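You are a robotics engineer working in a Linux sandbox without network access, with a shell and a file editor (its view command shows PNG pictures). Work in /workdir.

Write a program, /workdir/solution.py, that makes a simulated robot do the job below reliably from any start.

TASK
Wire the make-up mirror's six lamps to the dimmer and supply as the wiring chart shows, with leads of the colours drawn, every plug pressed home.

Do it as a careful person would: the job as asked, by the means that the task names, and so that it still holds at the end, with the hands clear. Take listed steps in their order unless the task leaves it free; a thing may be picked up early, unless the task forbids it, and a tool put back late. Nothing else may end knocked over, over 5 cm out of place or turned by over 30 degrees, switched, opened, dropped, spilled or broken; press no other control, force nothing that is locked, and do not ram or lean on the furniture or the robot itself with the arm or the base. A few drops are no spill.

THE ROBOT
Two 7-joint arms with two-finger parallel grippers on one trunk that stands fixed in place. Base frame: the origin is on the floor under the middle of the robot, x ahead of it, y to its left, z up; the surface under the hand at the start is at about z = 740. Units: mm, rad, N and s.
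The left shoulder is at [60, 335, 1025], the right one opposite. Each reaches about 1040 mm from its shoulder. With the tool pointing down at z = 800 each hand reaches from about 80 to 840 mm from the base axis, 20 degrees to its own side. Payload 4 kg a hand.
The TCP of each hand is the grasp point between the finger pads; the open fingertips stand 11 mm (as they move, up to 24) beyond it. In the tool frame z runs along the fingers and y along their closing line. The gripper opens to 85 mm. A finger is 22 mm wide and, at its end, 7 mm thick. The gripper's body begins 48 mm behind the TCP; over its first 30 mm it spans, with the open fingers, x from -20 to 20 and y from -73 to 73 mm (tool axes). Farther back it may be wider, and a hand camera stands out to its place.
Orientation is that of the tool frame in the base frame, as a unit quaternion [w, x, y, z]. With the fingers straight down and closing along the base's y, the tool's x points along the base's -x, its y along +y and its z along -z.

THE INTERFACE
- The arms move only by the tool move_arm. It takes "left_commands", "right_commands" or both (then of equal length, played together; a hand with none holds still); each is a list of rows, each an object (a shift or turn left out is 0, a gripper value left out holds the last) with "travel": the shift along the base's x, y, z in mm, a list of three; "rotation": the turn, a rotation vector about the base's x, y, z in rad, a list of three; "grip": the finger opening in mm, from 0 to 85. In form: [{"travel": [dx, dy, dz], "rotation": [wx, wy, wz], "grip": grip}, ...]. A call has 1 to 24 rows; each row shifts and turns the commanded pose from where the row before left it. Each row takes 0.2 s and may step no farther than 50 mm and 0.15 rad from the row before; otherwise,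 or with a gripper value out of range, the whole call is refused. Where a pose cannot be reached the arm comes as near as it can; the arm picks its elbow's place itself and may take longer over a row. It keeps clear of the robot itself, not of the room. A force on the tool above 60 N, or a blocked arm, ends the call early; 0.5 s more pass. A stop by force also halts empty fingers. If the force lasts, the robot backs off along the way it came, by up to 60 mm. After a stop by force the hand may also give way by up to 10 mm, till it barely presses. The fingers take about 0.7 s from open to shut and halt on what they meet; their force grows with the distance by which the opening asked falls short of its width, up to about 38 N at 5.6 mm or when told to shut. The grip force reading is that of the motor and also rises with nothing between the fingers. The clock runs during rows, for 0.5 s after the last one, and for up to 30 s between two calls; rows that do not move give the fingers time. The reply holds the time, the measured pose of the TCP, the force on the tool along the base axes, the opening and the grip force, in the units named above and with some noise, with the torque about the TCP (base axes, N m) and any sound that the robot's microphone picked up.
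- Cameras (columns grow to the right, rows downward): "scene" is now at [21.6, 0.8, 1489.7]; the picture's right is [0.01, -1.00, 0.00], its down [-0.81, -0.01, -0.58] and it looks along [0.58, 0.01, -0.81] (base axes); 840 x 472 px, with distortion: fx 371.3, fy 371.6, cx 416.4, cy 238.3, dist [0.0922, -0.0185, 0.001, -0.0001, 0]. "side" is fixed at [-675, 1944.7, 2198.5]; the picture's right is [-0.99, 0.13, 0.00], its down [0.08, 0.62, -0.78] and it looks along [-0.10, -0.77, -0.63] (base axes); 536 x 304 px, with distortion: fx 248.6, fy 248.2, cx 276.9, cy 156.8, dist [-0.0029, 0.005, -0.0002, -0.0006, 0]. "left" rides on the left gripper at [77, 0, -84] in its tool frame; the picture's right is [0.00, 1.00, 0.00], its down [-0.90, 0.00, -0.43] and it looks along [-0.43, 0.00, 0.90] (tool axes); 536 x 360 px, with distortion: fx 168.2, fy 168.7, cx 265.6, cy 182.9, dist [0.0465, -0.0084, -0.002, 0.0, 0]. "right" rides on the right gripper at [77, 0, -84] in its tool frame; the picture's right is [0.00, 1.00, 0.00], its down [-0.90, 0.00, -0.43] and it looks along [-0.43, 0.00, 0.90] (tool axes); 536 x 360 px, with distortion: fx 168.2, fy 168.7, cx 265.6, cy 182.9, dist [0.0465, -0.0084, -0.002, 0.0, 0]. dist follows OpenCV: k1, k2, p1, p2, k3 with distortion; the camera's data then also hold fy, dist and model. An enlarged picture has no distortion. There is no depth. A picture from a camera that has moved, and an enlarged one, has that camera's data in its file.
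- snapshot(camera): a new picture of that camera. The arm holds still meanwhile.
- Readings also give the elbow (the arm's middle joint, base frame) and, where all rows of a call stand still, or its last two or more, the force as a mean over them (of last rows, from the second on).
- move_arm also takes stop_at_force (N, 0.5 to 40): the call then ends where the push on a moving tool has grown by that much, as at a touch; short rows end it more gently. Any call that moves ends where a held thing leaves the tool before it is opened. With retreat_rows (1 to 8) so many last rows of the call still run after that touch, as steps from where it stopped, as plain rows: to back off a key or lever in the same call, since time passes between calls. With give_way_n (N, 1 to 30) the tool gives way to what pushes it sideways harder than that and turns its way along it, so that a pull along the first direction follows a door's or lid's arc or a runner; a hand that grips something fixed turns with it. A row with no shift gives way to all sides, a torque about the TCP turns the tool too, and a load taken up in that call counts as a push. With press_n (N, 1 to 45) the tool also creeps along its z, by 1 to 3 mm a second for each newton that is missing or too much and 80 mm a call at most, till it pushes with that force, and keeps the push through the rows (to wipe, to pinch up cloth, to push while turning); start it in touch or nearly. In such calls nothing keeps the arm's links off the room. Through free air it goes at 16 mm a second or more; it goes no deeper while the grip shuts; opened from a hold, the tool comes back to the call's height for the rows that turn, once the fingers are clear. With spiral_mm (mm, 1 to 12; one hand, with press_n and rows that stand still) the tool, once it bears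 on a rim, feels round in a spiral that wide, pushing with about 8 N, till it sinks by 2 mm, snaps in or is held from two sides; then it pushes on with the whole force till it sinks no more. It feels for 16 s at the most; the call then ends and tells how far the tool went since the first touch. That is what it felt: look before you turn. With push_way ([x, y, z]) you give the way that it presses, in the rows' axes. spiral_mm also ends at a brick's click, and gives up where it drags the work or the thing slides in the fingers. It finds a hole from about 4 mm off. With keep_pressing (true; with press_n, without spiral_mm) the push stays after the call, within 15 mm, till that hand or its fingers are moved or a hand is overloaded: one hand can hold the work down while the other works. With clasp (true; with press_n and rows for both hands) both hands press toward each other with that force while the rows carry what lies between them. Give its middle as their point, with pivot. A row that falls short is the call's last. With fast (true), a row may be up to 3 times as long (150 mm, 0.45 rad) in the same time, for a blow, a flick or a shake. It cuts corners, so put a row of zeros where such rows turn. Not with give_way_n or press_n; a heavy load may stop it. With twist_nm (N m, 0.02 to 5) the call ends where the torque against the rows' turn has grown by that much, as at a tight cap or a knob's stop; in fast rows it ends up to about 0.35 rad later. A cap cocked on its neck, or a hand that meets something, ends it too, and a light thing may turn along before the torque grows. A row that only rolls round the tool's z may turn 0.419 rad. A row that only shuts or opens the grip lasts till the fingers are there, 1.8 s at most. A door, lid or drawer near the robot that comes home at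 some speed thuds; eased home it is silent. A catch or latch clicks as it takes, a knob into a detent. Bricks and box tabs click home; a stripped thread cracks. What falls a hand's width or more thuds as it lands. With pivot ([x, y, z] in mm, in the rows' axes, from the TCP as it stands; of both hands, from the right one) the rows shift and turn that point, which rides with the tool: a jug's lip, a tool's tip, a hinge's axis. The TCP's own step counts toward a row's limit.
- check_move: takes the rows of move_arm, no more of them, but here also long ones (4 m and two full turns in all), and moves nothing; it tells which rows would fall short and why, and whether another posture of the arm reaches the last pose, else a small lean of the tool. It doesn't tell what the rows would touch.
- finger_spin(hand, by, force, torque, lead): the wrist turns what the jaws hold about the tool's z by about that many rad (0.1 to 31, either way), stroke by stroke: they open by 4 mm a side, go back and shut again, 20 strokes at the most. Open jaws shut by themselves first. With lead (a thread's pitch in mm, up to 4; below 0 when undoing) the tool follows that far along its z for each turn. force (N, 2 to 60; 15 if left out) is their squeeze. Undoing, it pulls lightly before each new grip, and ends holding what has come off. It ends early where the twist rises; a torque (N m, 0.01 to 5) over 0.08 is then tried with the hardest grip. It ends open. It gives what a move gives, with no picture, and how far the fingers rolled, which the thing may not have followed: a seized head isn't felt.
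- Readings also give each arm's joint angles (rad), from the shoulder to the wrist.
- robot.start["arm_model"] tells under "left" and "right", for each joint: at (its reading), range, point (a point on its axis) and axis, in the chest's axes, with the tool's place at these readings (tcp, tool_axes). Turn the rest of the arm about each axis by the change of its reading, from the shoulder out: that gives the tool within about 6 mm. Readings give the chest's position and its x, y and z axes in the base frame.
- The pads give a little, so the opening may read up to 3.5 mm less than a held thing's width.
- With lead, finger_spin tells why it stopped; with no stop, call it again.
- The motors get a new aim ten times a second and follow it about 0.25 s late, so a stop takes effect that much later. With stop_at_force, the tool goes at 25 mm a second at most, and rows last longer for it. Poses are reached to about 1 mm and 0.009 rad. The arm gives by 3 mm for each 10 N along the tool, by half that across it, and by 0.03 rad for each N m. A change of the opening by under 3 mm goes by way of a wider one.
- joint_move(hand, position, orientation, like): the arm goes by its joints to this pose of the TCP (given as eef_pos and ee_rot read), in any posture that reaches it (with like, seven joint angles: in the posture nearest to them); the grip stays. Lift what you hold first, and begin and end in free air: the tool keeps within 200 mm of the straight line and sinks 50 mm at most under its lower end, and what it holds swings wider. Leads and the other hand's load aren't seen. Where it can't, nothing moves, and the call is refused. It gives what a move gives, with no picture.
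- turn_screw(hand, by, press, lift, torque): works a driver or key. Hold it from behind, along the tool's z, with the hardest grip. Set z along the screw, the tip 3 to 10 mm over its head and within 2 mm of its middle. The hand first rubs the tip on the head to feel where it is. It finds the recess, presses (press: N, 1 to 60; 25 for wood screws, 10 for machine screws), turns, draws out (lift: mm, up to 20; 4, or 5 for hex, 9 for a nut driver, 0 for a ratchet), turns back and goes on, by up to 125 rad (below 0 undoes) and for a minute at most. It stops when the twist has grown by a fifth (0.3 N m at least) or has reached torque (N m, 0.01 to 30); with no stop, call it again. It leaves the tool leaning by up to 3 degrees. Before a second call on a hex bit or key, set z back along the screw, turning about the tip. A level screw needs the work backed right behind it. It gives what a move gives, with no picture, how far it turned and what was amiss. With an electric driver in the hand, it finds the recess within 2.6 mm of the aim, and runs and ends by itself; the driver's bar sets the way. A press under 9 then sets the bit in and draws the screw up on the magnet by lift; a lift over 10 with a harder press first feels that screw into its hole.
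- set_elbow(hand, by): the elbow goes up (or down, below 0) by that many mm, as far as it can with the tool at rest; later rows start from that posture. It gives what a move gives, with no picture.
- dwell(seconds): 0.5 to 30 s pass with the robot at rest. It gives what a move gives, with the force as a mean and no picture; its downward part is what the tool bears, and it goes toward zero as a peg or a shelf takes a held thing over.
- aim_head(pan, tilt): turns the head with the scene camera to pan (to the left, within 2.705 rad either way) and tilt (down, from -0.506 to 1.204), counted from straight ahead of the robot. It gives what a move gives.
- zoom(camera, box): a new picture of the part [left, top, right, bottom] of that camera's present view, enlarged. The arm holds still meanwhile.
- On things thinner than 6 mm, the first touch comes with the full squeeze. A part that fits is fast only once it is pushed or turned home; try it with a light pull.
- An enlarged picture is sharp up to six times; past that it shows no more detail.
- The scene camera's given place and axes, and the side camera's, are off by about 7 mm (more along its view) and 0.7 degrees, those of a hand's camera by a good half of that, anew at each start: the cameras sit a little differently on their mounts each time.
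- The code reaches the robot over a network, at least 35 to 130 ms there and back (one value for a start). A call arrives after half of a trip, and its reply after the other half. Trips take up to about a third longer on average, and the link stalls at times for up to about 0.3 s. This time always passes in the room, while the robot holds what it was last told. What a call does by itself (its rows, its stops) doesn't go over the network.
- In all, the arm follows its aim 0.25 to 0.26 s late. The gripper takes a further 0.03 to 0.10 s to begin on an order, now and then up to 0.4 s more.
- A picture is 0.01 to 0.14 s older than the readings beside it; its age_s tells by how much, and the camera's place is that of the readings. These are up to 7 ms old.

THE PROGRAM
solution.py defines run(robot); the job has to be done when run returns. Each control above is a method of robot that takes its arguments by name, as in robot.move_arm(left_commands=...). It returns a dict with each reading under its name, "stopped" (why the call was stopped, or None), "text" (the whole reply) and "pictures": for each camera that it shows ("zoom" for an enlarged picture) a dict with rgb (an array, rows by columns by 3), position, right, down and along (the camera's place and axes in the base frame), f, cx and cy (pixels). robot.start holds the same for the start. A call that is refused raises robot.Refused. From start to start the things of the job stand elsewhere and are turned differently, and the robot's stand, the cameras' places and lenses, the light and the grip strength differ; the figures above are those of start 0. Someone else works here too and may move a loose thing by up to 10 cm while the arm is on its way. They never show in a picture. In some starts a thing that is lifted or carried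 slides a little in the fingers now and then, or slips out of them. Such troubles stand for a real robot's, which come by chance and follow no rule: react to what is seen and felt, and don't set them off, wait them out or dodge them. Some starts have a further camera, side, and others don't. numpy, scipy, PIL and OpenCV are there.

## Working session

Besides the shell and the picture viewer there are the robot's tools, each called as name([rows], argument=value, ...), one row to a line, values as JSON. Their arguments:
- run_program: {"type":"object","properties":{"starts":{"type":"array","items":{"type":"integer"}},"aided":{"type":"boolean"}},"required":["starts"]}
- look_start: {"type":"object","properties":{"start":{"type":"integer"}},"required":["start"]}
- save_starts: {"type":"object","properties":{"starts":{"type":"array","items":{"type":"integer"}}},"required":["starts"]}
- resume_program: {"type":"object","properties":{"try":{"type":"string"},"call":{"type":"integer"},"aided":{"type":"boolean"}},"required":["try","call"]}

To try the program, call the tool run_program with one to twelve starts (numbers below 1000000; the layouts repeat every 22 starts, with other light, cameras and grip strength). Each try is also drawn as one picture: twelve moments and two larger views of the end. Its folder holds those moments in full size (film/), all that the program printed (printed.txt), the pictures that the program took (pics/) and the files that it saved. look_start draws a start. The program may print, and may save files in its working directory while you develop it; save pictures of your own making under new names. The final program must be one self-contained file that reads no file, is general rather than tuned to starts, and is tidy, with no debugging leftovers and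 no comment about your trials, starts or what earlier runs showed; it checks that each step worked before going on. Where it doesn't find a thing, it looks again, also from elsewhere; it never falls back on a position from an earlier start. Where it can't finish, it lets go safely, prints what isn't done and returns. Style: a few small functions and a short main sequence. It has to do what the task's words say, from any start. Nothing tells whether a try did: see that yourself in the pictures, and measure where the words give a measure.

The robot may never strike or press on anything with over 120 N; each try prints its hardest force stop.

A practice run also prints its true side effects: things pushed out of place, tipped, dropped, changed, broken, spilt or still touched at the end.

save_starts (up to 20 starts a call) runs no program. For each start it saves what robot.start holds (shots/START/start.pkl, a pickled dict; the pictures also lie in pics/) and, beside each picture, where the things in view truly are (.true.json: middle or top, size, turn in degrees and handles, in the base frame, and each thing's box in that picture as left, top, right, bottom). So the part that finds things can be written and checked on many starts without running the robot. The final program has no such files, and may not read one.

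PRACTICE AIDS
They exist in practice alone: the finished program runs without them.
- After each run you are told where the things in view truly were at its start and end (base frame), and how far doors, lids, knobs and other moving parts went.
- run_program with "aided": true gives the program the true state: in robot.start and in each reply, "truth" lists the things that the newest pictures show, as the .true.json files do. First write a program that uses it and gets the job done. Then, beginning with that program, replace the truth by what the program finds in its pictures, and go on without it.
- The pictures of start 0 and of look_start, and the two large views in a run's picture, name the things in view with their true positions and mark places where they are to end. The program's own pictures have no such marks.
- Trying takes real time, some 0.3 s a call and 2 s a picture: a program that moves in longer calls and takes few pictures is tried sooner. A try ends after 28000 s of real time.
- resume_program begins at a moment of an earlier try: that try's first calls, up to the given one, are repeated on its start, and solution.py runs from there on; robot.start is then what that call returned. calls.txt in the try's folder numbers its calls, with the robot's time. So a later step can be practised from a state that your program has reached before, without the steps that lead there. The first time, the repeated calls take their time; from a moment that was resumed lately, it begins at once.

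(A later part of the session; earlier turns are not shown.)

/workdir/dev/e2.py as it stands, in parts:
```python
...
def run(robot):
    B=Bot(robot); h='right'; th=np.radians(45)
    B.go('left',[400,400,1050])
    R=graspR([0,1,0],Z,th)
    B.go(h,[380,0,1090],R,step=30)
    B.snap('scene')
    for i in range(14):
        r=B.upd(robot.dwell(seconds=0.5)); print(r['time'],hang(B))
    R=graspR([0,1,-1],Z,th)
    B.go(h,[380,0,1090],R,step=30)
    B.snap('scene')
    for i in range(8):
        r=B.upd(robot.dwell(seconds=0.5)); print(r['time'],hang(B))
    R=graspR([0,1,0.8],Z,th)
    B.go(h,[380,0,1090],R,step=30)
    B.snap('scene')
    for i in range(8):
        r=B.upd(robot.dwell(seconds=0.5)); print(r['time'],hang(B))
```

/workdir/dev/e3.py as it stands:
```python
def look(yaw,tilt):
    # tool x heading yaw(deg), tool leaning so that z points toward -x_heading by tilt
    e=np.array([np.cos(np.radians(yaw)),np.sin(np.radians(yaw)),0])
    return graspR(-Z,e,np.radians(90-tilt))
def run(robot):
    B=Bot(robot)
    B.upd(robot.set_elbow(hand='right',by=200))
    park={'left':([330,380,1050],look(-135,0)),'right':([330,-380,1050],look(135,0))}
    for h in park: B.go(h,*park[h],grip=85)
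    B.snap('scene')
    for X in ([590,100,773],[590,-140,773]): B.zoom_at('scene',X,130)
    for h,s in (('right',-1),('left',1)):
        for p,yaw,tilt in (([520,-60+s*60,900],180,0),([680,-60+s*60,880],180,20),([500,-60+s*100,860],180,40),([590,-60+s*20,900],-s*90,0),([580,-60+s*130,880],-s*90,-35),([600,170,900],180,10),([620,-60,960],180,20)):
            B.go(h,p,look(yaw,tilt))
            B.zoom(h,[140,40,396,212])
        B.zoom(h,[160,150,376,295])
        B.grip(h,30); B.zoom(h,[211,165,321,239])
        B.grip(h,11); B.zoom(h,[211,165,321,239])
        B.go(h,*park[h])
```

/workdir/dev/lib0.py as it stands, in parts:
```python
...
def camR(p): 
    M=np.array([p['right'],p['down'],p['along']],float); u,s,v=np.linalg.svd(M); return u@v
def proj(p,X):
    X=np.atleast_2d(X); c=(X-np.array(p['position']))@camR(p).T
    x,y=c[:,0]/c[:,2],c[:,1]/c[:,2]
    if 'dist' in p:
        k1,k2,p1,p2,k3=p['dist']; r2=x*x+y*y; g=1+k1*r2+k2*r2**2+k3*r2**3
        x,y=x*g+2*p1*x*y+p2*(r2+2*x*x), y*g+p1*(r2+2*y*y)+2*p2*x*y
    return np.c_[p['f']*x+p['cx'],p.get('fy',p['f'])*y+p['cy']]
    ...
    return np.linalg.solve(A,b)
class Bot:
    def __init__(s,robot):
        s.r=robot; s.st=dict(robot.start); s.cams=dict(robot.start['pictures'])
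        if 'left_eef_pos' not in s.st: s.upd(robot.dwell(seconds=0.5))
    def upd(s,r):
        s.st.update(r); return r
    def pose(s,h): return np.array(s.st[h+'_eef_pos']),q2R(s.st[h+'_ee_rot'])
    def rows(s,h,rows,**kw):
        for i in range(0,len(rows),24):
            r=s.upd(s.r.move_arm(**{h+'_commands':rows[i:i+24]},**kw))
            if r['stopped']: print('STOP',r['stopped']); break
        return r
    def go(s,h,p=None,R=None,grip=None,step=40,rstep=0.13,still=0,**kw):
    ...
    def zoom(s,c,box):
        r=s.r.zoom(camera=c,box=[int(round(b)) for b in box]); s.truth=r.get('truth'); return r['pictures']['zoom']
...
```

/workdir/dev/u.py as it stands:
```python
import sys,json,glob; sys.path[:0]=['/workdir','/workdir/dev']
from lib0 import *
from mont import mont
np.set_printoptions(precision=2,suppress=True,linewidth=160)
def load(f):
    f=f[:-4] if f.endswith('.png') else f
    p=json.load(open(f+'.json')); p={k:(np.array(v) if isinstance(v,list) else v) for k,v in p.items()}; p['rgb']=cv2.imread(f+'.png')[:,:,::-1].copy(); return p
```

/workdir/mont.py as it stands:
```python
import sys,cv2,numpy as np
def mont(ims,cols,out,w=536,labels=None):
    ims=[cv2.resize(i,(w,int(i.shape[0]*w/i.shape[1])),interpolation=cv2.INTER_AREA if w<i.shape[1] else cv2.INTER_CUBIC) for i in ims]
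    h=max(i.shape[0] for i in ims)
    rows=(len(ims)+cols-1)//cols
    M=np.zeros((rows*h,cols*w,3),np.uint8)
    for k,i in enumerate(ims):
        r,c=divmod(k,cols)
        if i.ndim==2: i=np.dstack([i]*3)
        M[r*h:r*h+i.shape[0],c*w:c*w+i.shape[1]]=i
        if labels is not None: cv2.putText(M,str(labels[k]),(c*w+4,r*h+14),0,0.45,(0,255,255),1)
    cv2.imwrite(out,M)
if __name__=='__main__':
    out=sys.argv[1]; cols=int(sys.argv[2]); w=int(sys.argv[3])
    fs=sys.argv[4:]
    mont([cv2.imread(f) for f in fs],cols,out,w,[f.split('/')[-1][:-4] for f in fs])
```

run_program(starts=[0,22])

```text
start 0: the program ran to its end; ended at 62 s after 46 calls; force stops 0; side effects: none; picture: runs/007_start0/film.png
truly, at the start (base frame, mm): red link lead middle [781.0, 303.0, 743.0]; red barrel plug middle [744.0, 236.0, 745.0], turned -17.0 degrees; red barrel plug middle [787.0, 227.0, 745.0], turned 176.0 degrees; blue link lead middle [613.0, 367.0, 742.0]; blue barrel plug middle [578.0, 278.0, 745.0], turned -8.0 degrees; blue barrel plug middle [622.0, 272.0, 745.0], turned 171.0 degrees; white link lead middle [412.0, 252.0, 743.0]; white barrel plug middle [361.0, 203.0, 745.0], turned -33.0 degrees; white barrel plug middle [399.0, 182.0, 745.0], turned 157.0 degrees; white link lead middle [421.0, -347.0, 743.0]; white barrel plug middle [395.0, -280.0, 745.0], turned 7.0 degrees; white barrel plug middle [439.0, -278.0, 745.0], turned 178.0 degrees; white link lead middle [564.0, -404.0, 743.0]; white barrel plug middle [518.0, -350.0, 745.0], turned 27.0 degrees; white barrel plug middle [558.0, -333.0, 745.0], turned -162.0 degrees; white link lead middle [657.0, -440.0, 743.0]
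truly, at the end (base frame, mm): red link lead middle [781.0, 303.0, 743.0]; red barrel plug middle [744.0, 236.0, 745.0], turned -17.0 degrees; red barrel plug middle [787.0, 227.0, 745.0], turned 176.0 degrees; blue link lead middle [613.0, 367.0, 742.0]; blue barrel plug middle [578.0, 278.0, 745.0], turned -8.0 degrees; blue barrel plug middle [622.0, 272.0, 745.0], turned 171.0 degrees; white link lead middle [412.0, 252.0, 743.0]; white barrel plug middle [361.0, 203.0, 745.0], turned -33.0 degrees; white barrel plug middle [399.0, 182.0, 745.0], turned 157.0 degrees; white link lead middle [421.0, -347.0, 743.0]; white barrel plug middle [395.0, -280.0, 745.0], turned 7.0 degrees; white barrel plug middle [439.0, -278.0, 745.0], turned 178.0 degrees; white link lead middle [564.0, -404.0, 743.0]; white barrel plug middle [518.0, -350.0, 745.0], turned 27.0 degrees; white barrel plug middle [558.0, -333.0, 745.0], turned -162.0 degrees; white link lead middle [657.0, -440.0, 743.0]
.7
right go [ 520. -120.  900.] err [ 0.1 -0.1 -2.1] [-0.002 -0.002  0.004] F [-0.4, 0.4, -1.1] q [0.093, 0.675, -0.564, 1.508, 0.393, 1.072, 2.398] t 10.4
right go [ 680. -120.  880.] err [0.6 1.4 2.2] [ 0.003  0.003 -0.006] F [-0.4, -0.4, 0.2] q [0.159, 0.796, -0.428, 1.344, 0.623, 0.812, 2.332] t 12.2
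right go [ 500. -160.  860.] err [ 0.9 -0.3 -0.9] [0.002 0.002 0.001] F [0.2, -0.7, -1.1] q [1.377, 0.747, 1.121, 2.361, 0.826, -0.386, 1.649] t 15.6
right go [590. -80. 900.] err [-0.3 -0.2 -1.1] [-0.008  0.003  0.003] F [-0.1, 1.0, 0.3] q [0.529, 0.778, 0.173, 1.176, -0.122, 1.203, 1.216] t 19.2
right go [ 580. -190.  880.] err [-0.7  0.9  0.9] [ 0.003 -0.002  0.002] F [0.1, 0.7, 0.8] q [-0.195, 0.747, -0.202, 1.541, -0.586, 0.981, 1.979] t 21.2
right go [600. 170. 900.] err [ 1.6 -0.2  1.6] [ 0.004  0.    -0.002] F [-0.4, 0.5, 0.2] q [0.78, 1.15, -0.082, 0.396, 0.201, 1.477, 2.323] t 25.5
right go [620. -60. 960.] err [-1.7  0.7 -0.9] [-0.004  0.001 -0.001] F [1.5, 0.3, -0.8] q [0.503, 0.604, -0.061, 1.363, 0.278, 0.894, 2.45] t 28.4
grip 29.7 0.0 [1.1, -0.8, -0.1]
grip 10.7 0.1 [0.0, 0.3, 0.6]
right go [ 330. -380. 1050.] err [-1.1  0.7 -1.1] [ 0.002 -0.001 -0.003] F [0.1, 0.2, -0.3] q [0.045, -0.075, 0.216, 1.922, 0.014, 1.293, 2.52] t 35.5
left go [520.   0. 900.] err [1.  0.  1.9] [0.004 0.01  0.004] F [0.8, 0.3, -0.1] q [0.335, 0.81, -0.572, 1.232, 0.426, 1.229, 2.229] t 38.5
left go [680.   0. 880.] err [-0.8 -0.7 -0.1] [-0.008 -0.003  0.001] F [-0.5, -0.1, 0.6] q [0.375, 0.913, -0.431, 1.107, 0.663, 0.955, 2.206] t 40.4
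left go [500.  40. 860.] err [-0.7  0.4  0.6] [ 0.003 -0.002 -0.001] F [0.3, 0.0, 0.1] q [1.421, 0.693, 0.782, 2.1, 1.117, 0.061, 1.155] t 42.6
left go [590. -40. 900.] err [ 1.6 -0.1  0.3] [-0.001  0.004 -0.003] F [0.7, -0.6, 0.5] q [0.644, 0.941, 0.11, 0.831, -0.094, 1.377, 1.014] t 46.3
left go [580.  70. 880.] err [-2.8 -0.9 -0.7] [ 0.006 -0.002  0.007] F [-0.7, 0.6, 0.4] q [-0.016, 0.763, -0.297, 1.529, -0.545, 0.82, 1.744] t 48.3
left go [600. 170. 900.] err [ 2.9 -0.1  0. ] [ 0.004  0.002 -0.004] F [0.6, 0.8, 0.2] q [0.145, 0.648, -0.284, 1.478, 0.302, 0.895, 2.611] t 51.9
left go [620. -60. 960.] err [1.4 1.9 0.7] [-0.001 -0.001  0.004] F [-0.1, 0.0, 0.1] q [0.618, 0.782, -0.192, 1.035, 0.414, 1.101, 2.255] t 54.6
grip 30.0 0.1 [1.2, -0.4, 0.1]
grip 11.4 0.0 [0.0, -0.4, 0.9]
left go [ 330.  380. 1050.] err [-0.4 -0.9 -0.6] [-0.006 -0.007 -0.004] F [1.2, -0.6, 0.2] q [-0.072, -0.075, 0.11, 1.922, 0.002, 1.29, 2.541] t 62.0

start 22: the program ran to its end; ended at 59 s after 46 calls; force stops 0; side effects: none; picture: runs/007_start22/film.png
truly, at the start (base frame, mm): red link lead middle [781.0, 303.0, 743.0]; red barrel plug middle [744.0, 236.0, 745.0], turned -17.0 degrees; red barrel plug middle [787.0, 227.0, 745.0], turned 176.0 degrees; blue link lead middle [613.0, 367.0, 742.0]; blue barrel plug middle [578.0, 278.0, 745.0], turned -8.0 degrees; blue barrel plug middle [622.0, 272.0, 745.0], turned 171.0 degrees; white link lead middle [412.0, 252.0, 743.0]; white barrel plug middle [361.0, 203.0, 745.0], turned -33.0 degrees; white barrel plug middle [399.0, 182.0, 745.0], turned 157.0 degrees; white link lead middle [421.0, -347.0, 743.0]; white barrel plug middle [395.0, -280.0, 745.0], turned 7.0 degrees; white barrel plug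 middle [439.0, -278.0, 745.0], turned 178.0 degrees; white link lead middle [564.0, -404.0, 743.0]; white barrel plug middle [518.0, -350.0, 745.0], turned 27.0 degrees; white barrel plug middle [558.0, -333.0, 745.0], turned -162.0 degrees; white link lead middle [657.0, -440.0, 743.0]
truly, at the end (base frame, mm): red link lead middle [781.0, 303.0, 743.0]; red barrel plug middle [744.0, 236.0, 745.0], turned -17.0 degrees; red barrel plug middle [787.0, 227.0, 745.0], turned 176.0 degrees; blue link lead middle [613.0, 367.0, 742.0]; blue barrel plug middle [578.0, 278.0, 745.0], turned -8.0 degrees; blue barrel plug middle [622.0, 272.0, 745.0], turned 171.0 degrees; white link lead middle [412.0, 252.0, 743.0]; white barrel plug middle [361.0, 203.0, 745.0], turned -33.0 degrees; white barrel plug middle [399.0, 182.0, 745.0], turned 157.0 degrees; white link lead middle [421.0, -347.0, 743.0]; white barrel plug middle [395.0, -280.0, 745.0], turned 7.0 degrees; white barrel plug middle [439.0, -278.0, 745.0], turned 178.0 degrees; white link lead middle [564.0, -404.0, 743.0]; white barrel plug middle [518.0, -350.0, 745.0], turned 27.0 degrees; white barrel plug middle [558.0, -333.0, 745.0], turned -162.0 degrees; white link lead middle [657.0, -440.0, 743.0]
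right go [ 520. -120.  900.] err [ 0.2 -0.3  1.1] [-0.008  0.002  0.002] F [-0.4, 0.2, 0.5] q [0.246, 0.625, -0.3, 1.501, 0.209, 1.052, 2.545] t 10.1
right go [ 680. -120.  880.] err [-1.9  1.1 -1.1] [-0.002  0.003 -0.002] F [-0.2, 0.7, 0.7] q [0.281, 0.761, -0.197, 1.361, 0.405, 0.745, 2.477] t 12.4
right go [ 500. -160.  860.] err [2.8 0.  2. ] [ 0.003 -0.002  0.003] F [0.1, 0.2, 0.2] q [1.283, 0.651, 0.955, 2.356, 0.506, -0.297, 2.002] t 14.6
right go [590. -80. 900.] err [-1.6  0.  -2.7] [-0.003  0.003  0.   ] F [0.1, 1.0, -0.6] q [0.644, 0.792, 0.414, 1.196, -0.311, 1.218, 1.339] t 18.0
right go [ 580. -190.  880.] err [ 0.7 -1.2 -1.6] [0.005 0.    0.003] F [-0.3, 0.4, -0.4] q [-0.021, 0.74, 0.096, 1.541, -0.785, 1.089, 2.128] t 19.8
right go [600. 170. 900.] err [2.  0.  2.1] [ 0.006 -0.002  0.003] F [0.2, -0.3, 1.6] q [0.822, 1.143, 0.159, 0.403, -0.026, 1.47, 2.379] t 23.9
right go [620. -60. 960.] err [ 0.5  1.8 -1.5] [-0.005  0.003 -0.007] F [-0.6, -0.4, 0.6] q [0.66, 0.613, 0.208, 1.356, 0.068, 0.883, 2.595] t 26.7
grip 29.9 0.1 [-0.7, -0.5, 0.5]
grip 10.9 0.1 [-0.1, -0.1, -0.5]
right go [ 330. -380. 1050.] err [ 0.  -0.9 -1.3] [ 0.    -0.004  0.006] F [1.0, 0.0, 0.0] q [0.326, -0.093, 0.473, 1.932, 0.044, 1.288, 2.496] t 32.3
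left go [520.   0. 900.] err [-2.3  1.2 -0.4] [ 0.006 -0.004  0.004] F [0.0, 0.0, -0.1] q [0.36, 0.785, -0.52, 1.267, 0.396, 1.189, 2.239] t 36.0
left go [680.   0. 880.] err [ 1.2  0.7 -0.1] [ 0.001  0.01  -0.004] F [0.1, 0.2, 0.4] q [0.391, 0.918, -0.394, 1.077, 0.613, 0.974, 2.253] t 37.6
left go [500.  40. 860.] err [-2.  -1.1  0.2] [-0.008 -0.004 -0.001] F [0.2, 0.7, 0.4] q [1.45, 0.71, 0.824, 2.107, 1.066, 0.028, 1.189] t 40.4
left go [590. -40. 900.] err [ 3.3  1.  -1.1] [ 0.003  0.008 -0.003] F [1.1, -0.3, 0.2] q [0.644, 0.951, 0.117, 0.815, -0.098, 1.389, 1.016] t 43.8
left go [580.  70. 880.] err [-1.6 -1.3  0.7] [ 0.    -0.005 -0.001] F [-1.6, -1.0, 0.8] q [-0.003, 0.761, -0.274, 1.524, -0.569, 0.834, 1.768] t 45.4
left go [600. 170. 900.] err [-0.6  1.5 -0.4] [-0.006  0.004  0.001] F [0.0, 0.4, 0.6] q [0.15, 0.635, -0.264, 1.496, 0.274, 0.881, 2.628] t 49.6
left go [620. -60. 960.] err [ 2.1 -0.8  1.2] [ 0.    -0.001 -0.002] F [-0.1, -0.2, 0.4] q [0.632, 0.785, -0.166, 1.025, 0.393, 1.101, 2.271] t 52.3
grip 29.7 0.1 [0.3, 0.4, 0.7]
grip 10.9 0.0 [-0.5, 1.0, 0.3]
left go [ 330.  380. 1050.] err [-2.4 -0.2  1.3] [ 0.006 -0.004  0.003] F [0.5, 0.1, -0.3] q [-0.075, -0.08, 0.098, 1.92, 0.014, 1.297, 2.522] t 59.2
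```

```bash
cd /workdir; ls runs; D=runs/007_start0; cat $D/printed.txt | cut -c1-200; python3 mont.py v/a.png 5 350 $(ls $D/pics/*.png | tail -n +6 | head -15)
```

```text
003_start0
004_start0
005_start0
006_start0
007_start0
007_start22
left go [ 330.  380. 1050.] err [ 0.   0.8 -2.2] [-0.    -0.004 -0.001] F [0.5, 0.2, -1.1] q [-0.515, -0.061, -0.298, 1.909, -0.021, 1.288, 2.58] t 4.6
right go [ 330. -380. 1050.] err [-0.3 -1.2  0.5] [ 0.  0. -0.] F [-0.2, 0.9, 0.7] q [-0.543, -0.063, -0.325, 1.902, -0.021, 1.299, 2.578] t 6.7
right go [ 520. -120.  900.] err [ 0.1 -0.1 -2.1] [-0.002 -0.002  0.004] F [-0.4, 0.4, -1.1] q [0.093, 0.675, -0.564, 1.508, 0.393, 1.072, 2.398] t 10.4
right go [ 680. -120.  880.] err [0.6 1.4 2.2] [ 0.003  0.003 -0.006] F [-0.4, -0.4, 0.2] q [0.159, 0.796, -0.428, 1.344, 0.623, 0.812, 2.332] t 12.2
right go [ 500. -160.  860.] err [ 0.9 -0.3 -0.9] [0.002 0.002 0.001] F [0.2, -0.7, -1.1] q [1.377, 0.747, 1.121, 2.361, 0.826, -0.386, 1.649] t 15.6
right go [590. -80. 900.] err [-0.3 -0.2 -1.1] [-0.008  0.003  0.003] F [-0.1, 1.0, 0.3] q [0.529, 0.778, 0.173, 1.176, -0.122, 1.203, 1.216] t 19.2
right go [ 580. -190.  880.] err [-0.7  0.9  0.9] [ 0.003 -0.002  0.002] F [0.1, 0.7, 0.8] q [-0.195, 0.747, -0.202, 1.541, -0.586, 0.981, 1.979] t 21.2
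right go [600. 170. 900.] err [ 1.6 -0.2  1.6] [ 0.004  0.    -0.002] F [-0.4, 0.5, 0.2] q [0.78, 1.15, -0.082, 0.396, 0.201, 1.477, 2.323] t 25.5
right go [620. -60. 960.] err [-1.7  0.7 -0.9] [-0.004  0.001 -0.001] F [1.5, 0.3, -0.8] q [0.503, 0.604, -0.061, 1.363, 0.278, 0.894, 2.45] t 28.4
grip 29.7 0.0 [1.1, -0.8, -0.1]
grip 10.7 0.1 [0.0, 0.3, 0.6]
right go [ 330. -380. 1050.] err [-1.1  0.7 -1.1] [ 0.002 -0.001 -0.003] F [0.1, 0.2, -0.3] q [0.045, -0.075, 0.216, 1.922, 0.014, 1.293, 2.52] t 35.5
left go [520.   0. 900.] err [1.  0.  1.9] [0.004 0.01  0.004] F [0.8, 0.3, -0.1] q [0.335, 0.81, -0.572, 1.232, 0.426, 1.229, 2.229] t 38.5
left go [680.   0. 880.] err [-0.8 -0.7 -0.1] [-0.008 -0.003  0.001] F [-0.5, -0.1, 0.6] q [0.375, 0.913, -0.431, 1.107, 0.663, 0.955, 2.206] t 40.4
left go [500.  40. 860.] err [-0.7  0.4  0.6] [ 0.003 -0.002 -0.001] F [0.3, 0.0, 0.1] q [1.421, 0.693, 0.782, 2.1, 1.117, 0.061, 1.155] t 42.6
left go [590. -40. 900.] err [ 1.6 -0.1  0.3] [-0.001  0.004 -0.003] F [0.7, -0.6, 0.5] q [0.644, 0.941, 0.11, 0.831, -0.094, 1.377, 1.014] t 46.3
left go [580.  70. 880.] err [-2.8 -0.9 -0.7] [ 0.006 -0.002  0.007] F [-0.7, 0.6, 0.4] q [-0.016, 0.763, -0.297, 1.529, -0.545, 0.82, 1.744] t 48.3
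left go [600. 170. 900.] err [ 2.9 -0.1  0. ] [ 0.004  0.002 -0.004] F [0.6, 0.8, 0.2] q [0.145, 0.648, -0.284, 1.478, 0.302, 0.895, 2.611] t 51.9
left go [620. -60. 960.] err [1.4 1.9 0.7] [-0.001 -0.001  0.004] F [-0.1, 0.0, 0.1] q [0.618, 0.782, -0.192, 1.035, 0.414, 1.101, 2.255] t 54.6
grip 30.0 0.1 [1.2, -0.4, 0.1]
grip 11.4 0.0 [0.0, -0.4, 0.9]
left go [ 330.  380. 1050.] err [-0.4 -0.9 -0.6] [-0.006 -0.007 -0.004] F [1.2, -0.6, 0.2] q [-0.072, -0.075, 0.11, 1.922, 0.002, 1.29, 2.541] t 62.0
```

View /workdir/v/a.png

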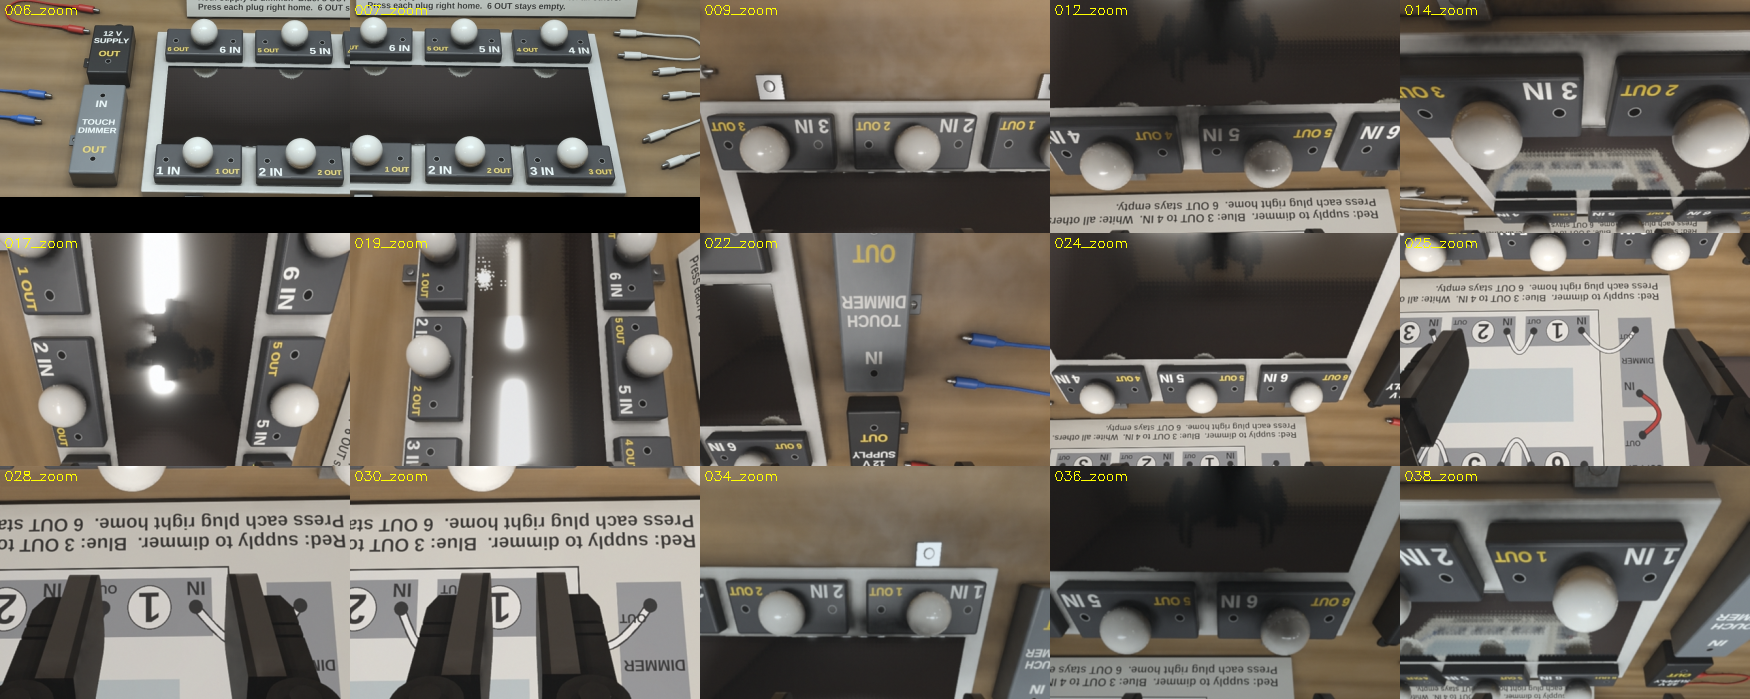

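```bash
cd /workdir/dev; cat > t2.py <<'E'
from u import *
from scipy.optimize import least_squares
S0=np.array([[494,y,773] for y in (103,23.5,-21,-100,-144.5,-223)]+[[692,y,773] for y in (104,25,-19.5,-99,-143,-222)]+[[495,192,773],[594,193,773],[655,194,773]],float)
def patch(p,X,half,res):
    g=np.arange(-half,half+res/2,res); a,b=np.meshgrid(g,g,indexing='ij')
    uv=proj(p,np.c_[a.ravel()+X[0],b.ravel()+X[1],np.full(a.size,X[2])]).reshape(len(g),len(g),2).astype(np.float32)
    return cv2.remap(p['rgb'].astype(np.float32).mean(2),uv[...,0],uv[...,1],cv2.INTER_CUBIC,borderMode=cv2.BORDER_REPLICATE),g
def sock(p,X,rad):
    res=.2; I,g=patch(p,X,rad+6,res); I=np.log(np.maximum(I,0)+15)
    k=np.arange(-30,31)*res; r=np.hypot(*np.meshgrid(k,k))
    T=(np.clip((r-2.8)/.5,0,1)+0.5*np.exp(-((r-3.6)/.4)**2)).astype(np.float32); M=((r<5.6)&(r>1.5)).astype(np.float32)
    C=cv2.matchTemplate(I,T,cv2.TM_CCOEFF_NORMED,mask=M); C[~np.isfinite(C)]=0
    i,j=np.unravel_index(C[1:-1,1:-1].argmax(),C[1:-1,1:-1].shape); i+=1;j+=1
    sp=lambda a,b,c:.5*(a-c)/(a-2*b+c)
    Y=np.array([X[0]+g[i+30]+res*sp(*C[i-1:i+2,j]),X[1]+g[j+30]+res*sp(*C[i,j-1:j+2]),X[2]])
    return Y,C[i,j]
def fix(p,c):
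    R=camR(p); q=dict(p); q['position']=p['position']+c[:3]@R; R2=Rot.from_rotvec(c[3:6]*.01).as_matrix().T@R
    q['right'],q['down'],q['along']=R2
    if len(c)>6: q['f']=p['f']*(1+c[6]*.01)
    return q
if __name__=='__main__':
  for D in sys.argv[1:]:
    fs=sorted(glob.glob(f'/workdir/runs/{D}/pics/*zoom.png')); P=[load(f) for f in fs]
    P=P[:2]+P[2:9]+P[12:19]; cam=[0]*2+[1]*7+[2]*7
    S=S0.copy(); 
    for nc in (6,6,6,7):
        C=np.zeros((3,nc)) if 'C' not in dir() or S is None else np.c_[C,np.zeros((3,1))][:,:nc]
        first=np.all(S==S0)
        if first: C[:]=0
        obs=[];pat=[]
        for k,p in enumerate(P):
            q=fix(p,C[cam[k]]); H,W=p['rgb'].shape[:2]
            for i,X in enumerate(S):
                u,v=proj(q,X)[0]; d=X-q['position']
                if not(15<u<W-15 and 15<v<H-15) or -d[2]/np.linalg.norm(d)<.5: continue
                Y,s=sock(q,X,14 if first else 3)
                if s>.8: obs.append((k,i,proj(q,Y)[0],np.linalg.norm(d)/p['f'])); pat.append(patch(q,Y,6,.15)[0])
        def f(x):
            S=x[:45].reshape(-1,3); C=x[45:].reshape(3,-1); Q=[fix(p,C[c]) for p,c in zip(P,cam)]
            return np.r_[np.concatenate([(proj(Q[k],S[i])[0]-uv)*w for k,i,uv,w in obs]),(C*([.01]*3+[.05]*3+[.05])[:nc]).ravel()]
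        r=least_squares(f,np.r_[S.ravel(),C.ravel()],loss='soft_l1',f_scale=.2)
        S=r.x[:45].reshape(-1,3); C=r.x[45:].reshape(3,-1); e=r.fun[:2*len(obs)].reshape(-1,2)
        print(len(obs),'rms',np.sqrt((e**2).mean()),'max',abs(e).max())
        if nc==7 or not first: print(C)
    print(S.T)
    mont([np.clip(a*1.5,0,255).astype(np.uint8) for a in pat],16,'/workdir/v/a.png',80)
E
python3 t2.py 007_start22 007_start0
```

```text
23 rms 0.010288726673215622 max 0.02201642775347952
33 rms 0.028927831388517608 max 0.10873005277100645
[[ 1.74 -4.98  4.31 -0.14  1.24 -0.43]
 [ 1.19  2.7   5.31  0.14  0.35  0.44]
 [ 0.96  2.73 -1.01 -0.59 -0.66 -0.48]]
45 rms 0.3185464207629723 max 1.9688247834849324
[[ 4.65 -9.17  2.06 -0.59  0.95 -0.46]
 [ 0.62  3.11  5.67  0.31  0.53  0.44]
 [-1.24  3.57 -2.38 -0.58  0.46 -0.07]]
50 rms 0.32521399249576405 max 1.6010418926064842
[[ 2.55 -8.49  4.42 -0.5   1.16 -0.37 -0.17]
 [ 0.44  2.29  3.97 -0.06  0.61  0.74  0.6 ]
 [-0.15  2.29 -0.52 -1.35 -0.09  0.09 -1.01]]
[[ 497.89  497.71  497.82  435.68  496.49  497.17  697.45  699.44  698.87  621.52  698.71  687.01  491.1   599.18  658.6 ]
 [  84.5     4.76  -40.21  -94.99 -164.68 -244.48   84.72    4.86  -40.27 -111.72 -165.31 -241.    172.01  175.03  174.71]
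 [ 773.25  773.2   772.91  845.93  775.3   774.6   774.26  771.38  772.22  826.21  772.52  784.98  783.48  771.46  772.78]]
28 rms 0.022531136699442095 max 0.058558315231409634
32 rms 0.018901679423677657 max 0.06015882565184861
[[ 6.09 -5.39 -5.35 -0.1   1.39 -0.32]
 [ 0.97  2.73  1.32 -0.34  0.53  0.89]
 [-3.09  3.02 -0.95 -0.31 -0.43 -0.11]]
50 rms 0.09491482324212881 max 0.4724149506319836
[[ 3.4  -8.3  -6.35 -0.36  1.64 -0.41]
 [ 2.1   2.58  1.43 -0.21  0.34  0.88]
 [-2.71  4.34 -0.78  0.19 -0.27 -0.05]]
48 rms 0.08203592768528138 max 0.43972679978915497
[[ 3.91 -8.99 -1.95 -0.43  1.59 -0.39 -0.51]
 [ 2.07  3.17  0.35  0.06  0.36  0.89  0.59]
 [-2.82  4.53  0.09  0.28 -0.23 -0.02 -0.42]]
[[ 498.77  499.27  499.26  450.48  499.23  499.26  698.93  699.26  699.28  567.62  699.    666.35  472.11  598.57  539.51]
 [  86.21    6.24  -38.78  -12.33 -163.82 -244.06   86.36    6.31  -38.73 -123.27 -163.75 -124.27  166.09  176.29   64.03]
 [ 775.12  774.46  774.45  879.08  774.36  774.24  774.92  774.58  774.51  841.24  774.68  836.41  816.02  775.37  742.63]]
```

View /workdir/v/a.png

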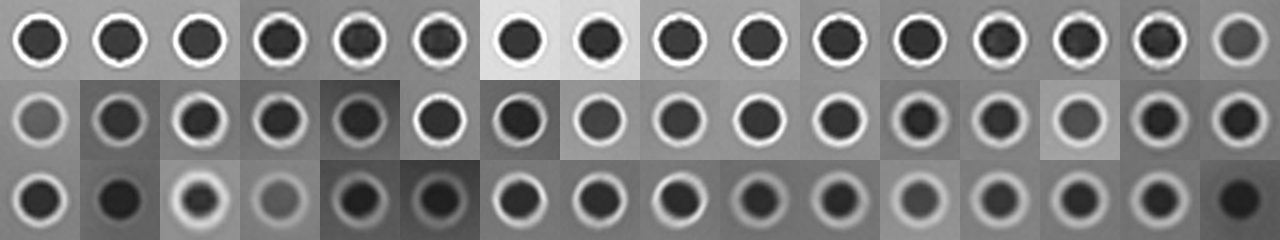

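```bash
cd /workdir/dev; python3 - <<'E'
s=open('t2.py').read()
import re
s=re.sub(r"S0=np.array.*\n","S0=np.array([[x,-78.8+y,774.5] for x in (499,699) for y in (165,85,40,-40,-85,-165)]+[[499,176,774.5],[599,176,774.5],[659,176,774.5]],float)\n",s)
s=s.replace("14 if first else 3","(22 if k<2 else 10) if first else 3").replace("(C*([.01]*3","(S-S0).ravel()*.002,(C*([.01]*3")
open('t2.py','w').write(s)
E
python3 t2.py 007_start22 007_start0
```

```text
62 rms 0.3369494420022809 max 1.7096750335658681
68 rms 0.42506797489691955 max 2.2327663375987115
[[ 3.53 -9.65  2.43 -0.64  1.08 -0.5 ]
 [-0.53  1.02  4.98 -0.69  0.93  0.64]
 [-1.74  3.68 -2.47 -0.62  0.6   0.04]]
68 rms 0.4253745065078545 max 2.243344294108961
[[ 3.52 -9.6   2.46 -0.63  1.08 -0.5 ]
 [-0.53  1.    4.97 -0.7   0.93  0.64]
 [-1.74  3.67 -2.47 -0.63  0.6   0.03]]
68 rms 0.4063631555661303 max 2.0243680583143733
[[  4.81 -10.4   12.06  -0.72   0.94  -0.41  -1.11]
 [ -0.53   1.18   4.14  -0.6    0.93   0.71   0.44]
 [ -1.88   3.07   0.21  -0.93   0.62   0.09  -1.3 ]]
[[ 497.49  497.65  497.77  497.81  498.04  497.49  697.63  698.38  698.57  698.56  698.63  697.57  497.68  598.69  657.81]
 [  84.24    4.45  -40.5  -120.5  -165.4  -244.93   84.88    4.92  -40.23 -120.37 -165.45 -245.04  174.35  174.83  174.87]
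 [ 773.79  773.48  773.23  773.35  773.26  774.13  773.84  772.63  772.42  772.53  772.63  773.6   773.24  772.07  773.19]]
58 rms 0.08244396571534957 max 0.21111850968880028
66 rms 0.10167573847887339 max 0.4974372569099784
[[ 3.9  -8.16 -6.16 -0.35  1.58 -0.41]
 [ 2.18  2.62  1.43 -0.21  0.32  0.84]
 [-2.81  4.11 -0.77  0.09 -0.22 -0.07]]
66 rms 0.10171148739043936 max 0.49708074183064677
[[ 3.87 -8.13 -6.13 -0.35  1.58 -0.42]
 [ 2.18  2.62  1.43 -0.2   0.33  0.84]
 [-2.8   4.11 -0.77  0.09 -0.22 -0.07]]
66 rms 0.09837483627975585 max 0.5149641460011394
[[ 3.97 -8.3  -5.51 -0.36  1.57 -0.4  -0.08]
 [ 2.18  2.81  0.69 -0.11  0.32  0.85  0.38]
 [-2.82  3.91 -0.19 -0.01 -0.22 -0.06 -0.3 ]]
[[ 498.8   499.23  499.21  499.21  499.19  499.27  698.89  699.24  699.28  699.28  699.18  699.03  499.    598.69  659.02]
 [  86.26    6.24  -38.76 -118.75 -163.79 -244.02   86.38    6.36  -38.66 -118.63 -163.7  -243.63  176.35  176.31  176.41]
 [ 774.84  774.32  774.31  774.33  774.29  774.19  774.79  774.45  774.39  774.28  774.41  774.51  774.59  775.03  774.62]]
```

```bash
cd /workdir/dev; cat > t3.py <<'E'
from t2 import *
M=np.array([[x,y,0] for x in (-100,100) for y in (165,85,40,-40,-85,-165)]+[[-100,255,0],[0,255,0],[60,255,0]],float)
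def SS(m): return M@Rot.from_rotvec([0,0,m[3]*.01]).as_matrix().T+m[:3]
for D in sys.argv[1:]:
    fs=sorted(glob.glob(f'/workdir/runs/{D}/pics/*zoom.png')); P=[load(f) for f in fs]
    P=P[:2]+P[2:9]+P[12:19]; cam=[0]*2+[1]*7+[2]*7
    m=np.array([599,-79,774.5,0]); C=np.zeros((3,6))
    for it in range(3):
        obs=[]
        for k,p in enumerate(P):
            q=fix(p,C[cam[k]]); H,W=p['rgb'].shape[:2]
            for i,X in enumerate(SS(m)):
                u,v=proj(q,X)[0]; d=X-q['position']
                if not(15<u<W-15 and 15<v<H-15) or -d[2]/np.linalg.norm(d)<.5: continue
                Y,s=sock(q,X,(22 if k<2 else 10) if it==0 else 4)
                if s>.8: obs.append((k,i,proj(q,Y)[0],np.linalg.norm(d)/p['f']))
        def f(x):
            S=SS(x[:4]); C=x[4:].reshape(3,-1); Q=[fix(p,C[c]) for p,c in zip(P,cam)]
            return np.r_[np.concatenate([(proj(Q[k],S[i])[0]-uv)*w for k,i,uv,w in obs]),(C*([.01]*3+[.05]*3)).ravel()]
        r=least_squares(f,np.r_[m,C.ravel()],loss='cauchy',f_scale=.1)
        m=r.x[:4]; C=r.x[4:].reshape(3,-1); e=r.fun[:2*len(obs)].reshape(-1,2)
    print(m);print(C)
    for k in range(len(P)):
        ek=e[[o[0]==k for o in obs]]
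        print(k,P[k]['age_s'],ek.ravel())
E
python3 t3.py 007_start22 007_start0
```

```text
[597.79 -80.4  773.18  -0.03]
[[  1.87 -10.65   2.    -0.74   1.25  -0.33]
 [ -0.32  -0.42   4.92  -1.32   0.85   0.8 ]
 [ -1.65   3.72  -1.8   -0.47   0.56   0.3 ]]
0 0.085 [ 0.02  0.01  0.02  0.01  0.02  0.    0.01  0.02 -0.01  0.02  0.01  0.02  0.02  0.02  0.04  0.03 -0.   -0.   -0.02 -0.01 -0.03 -0.01]
1 0.078 [-0.02 -0.01  0.01 -0.01 -0.02  0.   -0.02 -0.02 -0.04 -0.02 -0.01 -0.02  0.   -0.01 -0.   -0.01  0.01  0.01  0.01 -0.03]
2 0.067 [-0.    0.1  -0.05  0.1  -0.02  0.24]
3 0.068 [ 0.17 -0.06  0.09 -0.06  0.01 -0.03  0.   -0.03  0.05 -0.02]
4 0.082 [ 0.06  0.02 -0.17 -0.01 -0.55 -0.05]
5 0.071 [-0.27  0.19  0.02  0.31  0.36 -0.01  0.3   0.24 -0.02  0.34]
6 0.07 [-0.74 -0.79 -0.25 -0.03  0.03  0.   -0.44 -0.05 -0.84  0.01]
7 0.088 [-0.24 -0.7 ]
8 0.078 []
9 0.084 [0.   0.21 0.06 0.79]
10 0.076 [-0.64 -0.46 -0.74 -0.19 -0.88 -0.09 -1.39  0.13]
11 0.086 [ 0.96 -0.22  0.46  0.01  0.16  0.16]
12 0.097 [-0.07  2.02 -0.23  1.88 -0.69  2.   -0.01  2.25 -0.02  2.19  0.02  2.5 ]
13 0.08 [ 0.06  0.09  0.05 -0.04  0.07 -0.05  0.    0.03 -0.47 -0.02 -0.35 -0.11 -0.14 -0.05  0.02  0.05]
14 0.088 [-0.27  0.01]
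15 0.101 [ 0.04 -0.15 -0.13  0.12]
[599.28 -78.7  774.29   0.05]
[[ 3.28 -8.08 -5.56 -0.34  1.65 -0.45]
 [ 2.31  2.63  1.66 -0.19  0.3   0.82]
 [-2.87  3.87 -0.51  0.   -0.23 -0.08]]
0 0.048 [ 0.01  0.02  0.    0.05  0.02  0.04 -0.    0.07 -0.01  0.02  0.01  0.05  0.02  0.06  0.    0.08  0.   -0.01 -0.03  0.01 -0.03 -0.03]
1 0.031 [ 0.02 -0.06  0.01 -0.04 -0.02 -0.02 -0.01 -0.03 -0.05 -0.02 -0.01 -0.04 -0.   -0.02  0.02 -0.03  0.03 -0.02  0.01  0.  ]
2 0.035 [-0.04  0.01  0.03  0.    0.11 -0.05  0.16  0.01]
3 0.05 [ 0.01 -0.07  0.03 -0.03  0.08  0.04  0.08  0.08  0.02  0.12]
4 0.041 [-0.06 -0.02 -0.02  0.   -0.05  0.06]
5 0.021 [-0.37 -0.42 -0.29 -0.18 -0.26  0.13  0.   -0.34 -0.01 -0.17  0.01  0.1 ]
6 0.026 [ 0.06 -0.07  0.04 -0.06  0.01 -0.02  0.01  0.01 -0.04  0.04 -0.04  0.02 -0.01  0.03 -0.03  0.04]
7 0.023 [-0.07 -0.04]
8 0.047 [ 0.48 -0.53]
9 0.03 [-0.11  0.33 -0.    0.27]
10 0.035 [-0.07  0.   -0.06 -0.01]
11 0.022 [-0.02 -0.05  0.1   0.    0.13  0.06]
12 0.042 [ 0.08 -0.05 -0.02 -0.31 -0.11 -0.06 -0.08 -0.29]
13 0.016 [ 0.33  0.05  0.31  0.    0.29  0.02  0.01  0.03  0.08 -0.02]
14 0.047 [-0.    0.29]
15 0.027 []
```

```bash
cd /workdir; sed -i "s/^class Bot:/LOG=open('log.txt','w')\ndef print(*a): LOG.write(' '.join(map(str,a))+'\\\\n'); LOG.flush()\nclass Bot:/" dev/lib0.py; sed -i 's/^from lib0 import \*/from lib0 import *\nfrom builtins import print/' dev/u.py; python3 - <<'E'
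s=open('/workdir/dev/e3.py').read()
s=s.replace("B.go(h,p,look(yaw,tilt))","B.go(h,p,look(yaw,tilt),still=5)")
s+='''
    h='right'
    B.go(h,[520,-100,900],look(180,30))
    for i in range(4):
        r=B.upd(robot.dwell(seconds=.5)); print(r['time'],r[h+'_eef_pos'],r[h+'_ee_rot'])
    for t in ([0,0,0],[0,0,0],[.3,0,0],[.3,0,0],[0,.3,0],[0,-.3,0],[1,0,0],[0,1,0],[0,0,-1],[0,0,-3],[0,0,-3],[0,0,-5],[0,0,-10],[0,0,-10],[0,0,10],[0,0,10],[0,0,-20],[0,0,20]):
        p0=B.pose(h)[0]
        r=B.rows(h,[{'travel':t}]+[{'travel':[0,0,0]}]*4); print(t,np.round(B.pose(h)[0]-p0-t,1),r[h+'_eef_pos'],r[h+'_ee_rot'])
    for t in ([0,0,-1],[0,0,1],[0,0,-1],[0,0,1]):
        p0=B.pose(h)[0]
        r=B.rows(h,[{'travel':t}]*10+[{'travel':[0,0,0]}]*4,stop_at_force=5); print('10x',t,np.round(B.pose(h)[0]-p0-10*np.array(t),1),r[h+'_eef_pos'],r[h+'_ee_rot'])
    r=robot.snapshot(camera='right'); print(r.keys())
'''
open('/workdir/dev/e3.py','w').write(s)
E
cat dev/lib0.py dev/e3.py > solution.py
```

```text
(no output)
```

run_program(starts=[22])

```text
start 22: the program ran to its end; ended at 116 s after 74 calls; force stops 0; side effects: none; picture: runs/008_start22/film.png
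truly, at the start (base frame, mm): red link lead middle [781.0, 303.0, 743.0]; red barrel plug middle [744.0, 236.0, 745.0], turned -17.0 degrees; red barrel plug middle [787.0, 227.0, 745.0], turned 176.0 degrees; blue link lead middle [613.0, 367.0, 742.0]; blue barrel plug middle [578.0, 278.0, 745.0], turned -8.0 degrees; blue barrel plug middle [622.0, 272.0, 745.0], turned 171.0 degrees; white link lead middle [412.0, 252.0, 743.0]; white barrel plug middle [361.0, 203.0, 745.0], turned -33.0 degrees; white barrel plug middle [399.0, 182.0, 745.0], turned 157.0 degrees; white link lead middle [421.0, -347.0, 743.0]; white barrel plug middle [395.0, -280.0, 745.0], turned 7.0 degrees; white barrel plug middle [439.0, -278.0, 745.0], turned 178.0 degrees; white link lead middle [564.0, -404.0, 743.0]; white barrel plug middle [518.0, -350.0, 745.0], turned 27.0 degrees; white barrel plug middle [558.0, -333.0, 745.0], turned -162.0 degrees; white link lead middle [657.0, -440.0, 743.0]
truly, at the end (base frame, mm): red link lead middle [781.0, 303.0, 743.0]; red barrel plug middle [744.0, 236.0, 745.0], turned -17.0 degrees; red barrel plug middle [787.0, 227.0, 745.0], turned 176.0 degrees; blue link lead middle [613.0, 367.0, 742.0]; blue barrel plug middle [578.0, 278.0, 745.0], turned -8.0 degrees; blue barrel plug middle [622.0, 272.0, 745.0], turned 171.0 degrees; white link lead middle [412.0, 252.0, 743.0]; white barrel plug middle [361.0, 203.0, 745.0], turned -33.0 degrees; white barrel plug middle [399.0, 182.0, 745.0], turned 157.0 degrees; white link lead middle [421.0, -347.0, 743.0]; white barrel plug middle [395.0, -280.0, 745.0], turned 7.0 degrees; white barrel plug middle [439.0, -278.0, 745.0], turned 178.0 degrees; white link lead middle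 [564.0, -404.0, 743.0]; white barrel plug middle [518.0, -350.0, 745.0], turned 27.0 degrees; white barrel plug middle [558.0, -333.0, 745.0], turned -162.0 degrees; white link lead middle [657.0, -440.0, 743.0]
```

```bash
cd /workdir; D=$(ls -d runs/* | tail -1); ls $D; tail -28 $D/log.txt; cd dev; python3 t3.py $(basename $D)
```

```text
calls.txt
film
film.png
log.txt
pics
printed.txt
solution.py
right go [ 520. -100.  900.] err [-3.4 -0.4  5. ] [-0.002  0.002  0.001] F [0.3, -0.1, 0.0] q [0.88, 0.428, 0.311, 2.005, 0.532, 0.342, 2.053] t 69.3
70.4 [516.5, -100.5, 904.7] [0.258, -0.002, 0.966, -0.002]
71.4 [516.5, -100.5, 904.7] [0.258, -0.002, 0.966, -0.002]
72.5 [516.5, -100.5, 904.8] [0.258, -0.002, 0.966, -0.002]
73.5 [516.5, -100.5, 904.7] [0.258, -0.002, 0.966, -0.002]
[0, 0, 0] [-0.9  0.  -1.5] [515.6, -100.5, 903.2] [0.258, -0.002, 0.966, -0.002]
[0, 0, 0] [0.1 0.  0.3] [515.7, -100.5, 903.5] [0.258, -0.002, 0.966, -0.002]
[0.3, 0, 0] [0.3 0.9 0.4] [516.3, -99.6, 903.9] [0.258, -0.002, 0.966, -0.002]
[0.3, 0, 0] [-0.3  0.   0. ] [516.3, -99.6, 903.9] [0.258, -0.002, 0.966, -0.002]
[0, 0.3, 0] [ 1.2 -0.2 -1.1] [517.5, -99.5, 902.8] [0.258, -0.002, 0.966, -0.002]
[0, -0.3, 0] [0.  0.3 0. ] [517.5, -99.5, 902.8] [0.258, -0.002, 0.966, -0.002]
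[1, 0, 0] [0.2 0.  0. ] [518.7, -99.5, 902.8] [0.258, -0.002, 0.966, -0.002]
[0, 1, 0] [ 0.  -1.   0.1] [518.7, -99.5, 902.9] [0.258, -0.002, 0.966, -0.002]
[0, 0, -1] [ 0.2  0.  -0.1] [518.9, -99.5, 901.8] [0.258, -0.002, 0.966, -0.002]
[0, 0, -3] [0.3 0.  0.1] [519.2, -99.5, 898.9] [0.258, -0.002, 0.966, -0.002]
[0, 0, -3] [ 0.   0.5 -0.2] [519.2, -99.0, 895.7] [0.258, -0.002, 0.966, -0.002]
[0, 0, -5] [-0.6  0.  -0.8] [518.6, -99.0, 889.9] [0.258, -0.002, 0.966, -0.002]
[0, 0, -10] [-0.9  0.2  1.5] [517.7, -98.8, 881.4] [0.258, -0.002, 0.966, -0.002]
[0, 0, -10] [ 0.7 -1.  -0.2] [518.4, -99.8, 871.2] [0.258, -0.002, 0.966, -0.002]
[0, 0, 10] [-0.2  0.2 -1. ] [518.2, -99.6, 880.2] [0.258, -0.002, 0.966, -0.002]
[0, 0, 10] [0.3 0.3 0.1] [518.5, -99.3, 890.3] [0.258, -0.002, 0.966, -0.002]
[0, 0, -20] [-0.1 -0.2 -0.5] [518.4, -99.5, 869.8] [0.258, -0.002, 0.966, -0.002]
[0, 0, 20] [0.2 0.8 0.3] [518.6, -98.7, 890.1] [0.258, -0.002, 0.966, -0.002]
10x [0, 0, -1] [-0.2 -0.5  0.5] [518.4, -99.2, 880.6] [0.258, -0.002, 0.966, -0.002]
10x [0, 0, 1] [ 0.1  0.8 -0.3] [518.5, -98.4, 890.3] [0.258, -0.002, 0.966, -0.002]
10x [0, 0, -1] [ 0.1 -0.9  0.2] [518.6, -99.3, 880.5] [0.258, -0.002, 0.966, -0.002]
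10x [0, 0, 1] [-0.1 -0.4 -0.1] [518.5, -99.7, 890.4] [0.258, -0.002, 0.966, -0.002]
dict_keys(['stopped', 'text', 'taken', 'pictures'])
[597.65 -80.95 774.74  -0.06]
[[  2.18 -11.84   0.36  -0.78   1.26  -0.31]
 [ -1.74   3.91   4.06   0.58   1.22   0.98]
 [ -2.31   4.31  -3.21  -0.67   0.6    0.06]]
0 0.078 [ 0.    0.01 -0.02  0.   -0.04 -0.   -0.09  0.01 -0.04  0.01 -0.05  0.02 -0.04  0.01 -0.05  0.02  0.02 -0.01 -0.01 -0.01 -0.03 -0.01]
1 0.091 [ 0.06 -0.01  0.07 -0.    0.02  0.01  0.01 -0.02 -0.05 -0.02  0.07 -0.01  0.07 -0.    0.05 -0.01  0.05  0.02  0.02 -0.02]
2 0.087 [-0.06  0.17  0.02  0.19 -0.06  0.36]
3 0.083 [-0.26  0.4  -0.02  0.45  0.03  0.49]
4 0.096 [-0.29 -0.02 -0.08 -0.04 -0.02 -0.04]
5 0.098 [ 0.47 -0.02  0.38  0.19  0.18  0.03  0.34 -0.01]
6 0.08 [-0.02 -0.01  0.04 -0.08  0.07  0.01 -0.49 -0.06 -0.05 -0.4   0.19 -0.49]
7 0.096 [0.05 0.66]
8 0.069 []
9 0.078 [-0.07 -0.11 -0.08 -0.18]
10 0.097 [-0.31  0.02 -0.2   0.02 -0.2  -0.02 -0.28 -0.09]
11 0.081 [-0.    0.07  0.12  0.01  0.13 -0.03]
12 0.076 [ 0.04  0.69  0.04  0.61 -0.01  0.54  0.01  0.66  0.02  0.57  0.09  0.41]
13 0.095 [ 0.06  0.    0.01 -0.03 -0.01 -0.01 -0.09 -0.02 -0.01  0.06 -0.01  0.01 -0.    0.02  0.01  0.03]
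14 0.087 [-0.11  0.15]
15 0.094 [ 0.04  0.    0.11 -0.02  0.06 -0.01  0.   -0.07 -0.15 -0.16]
```

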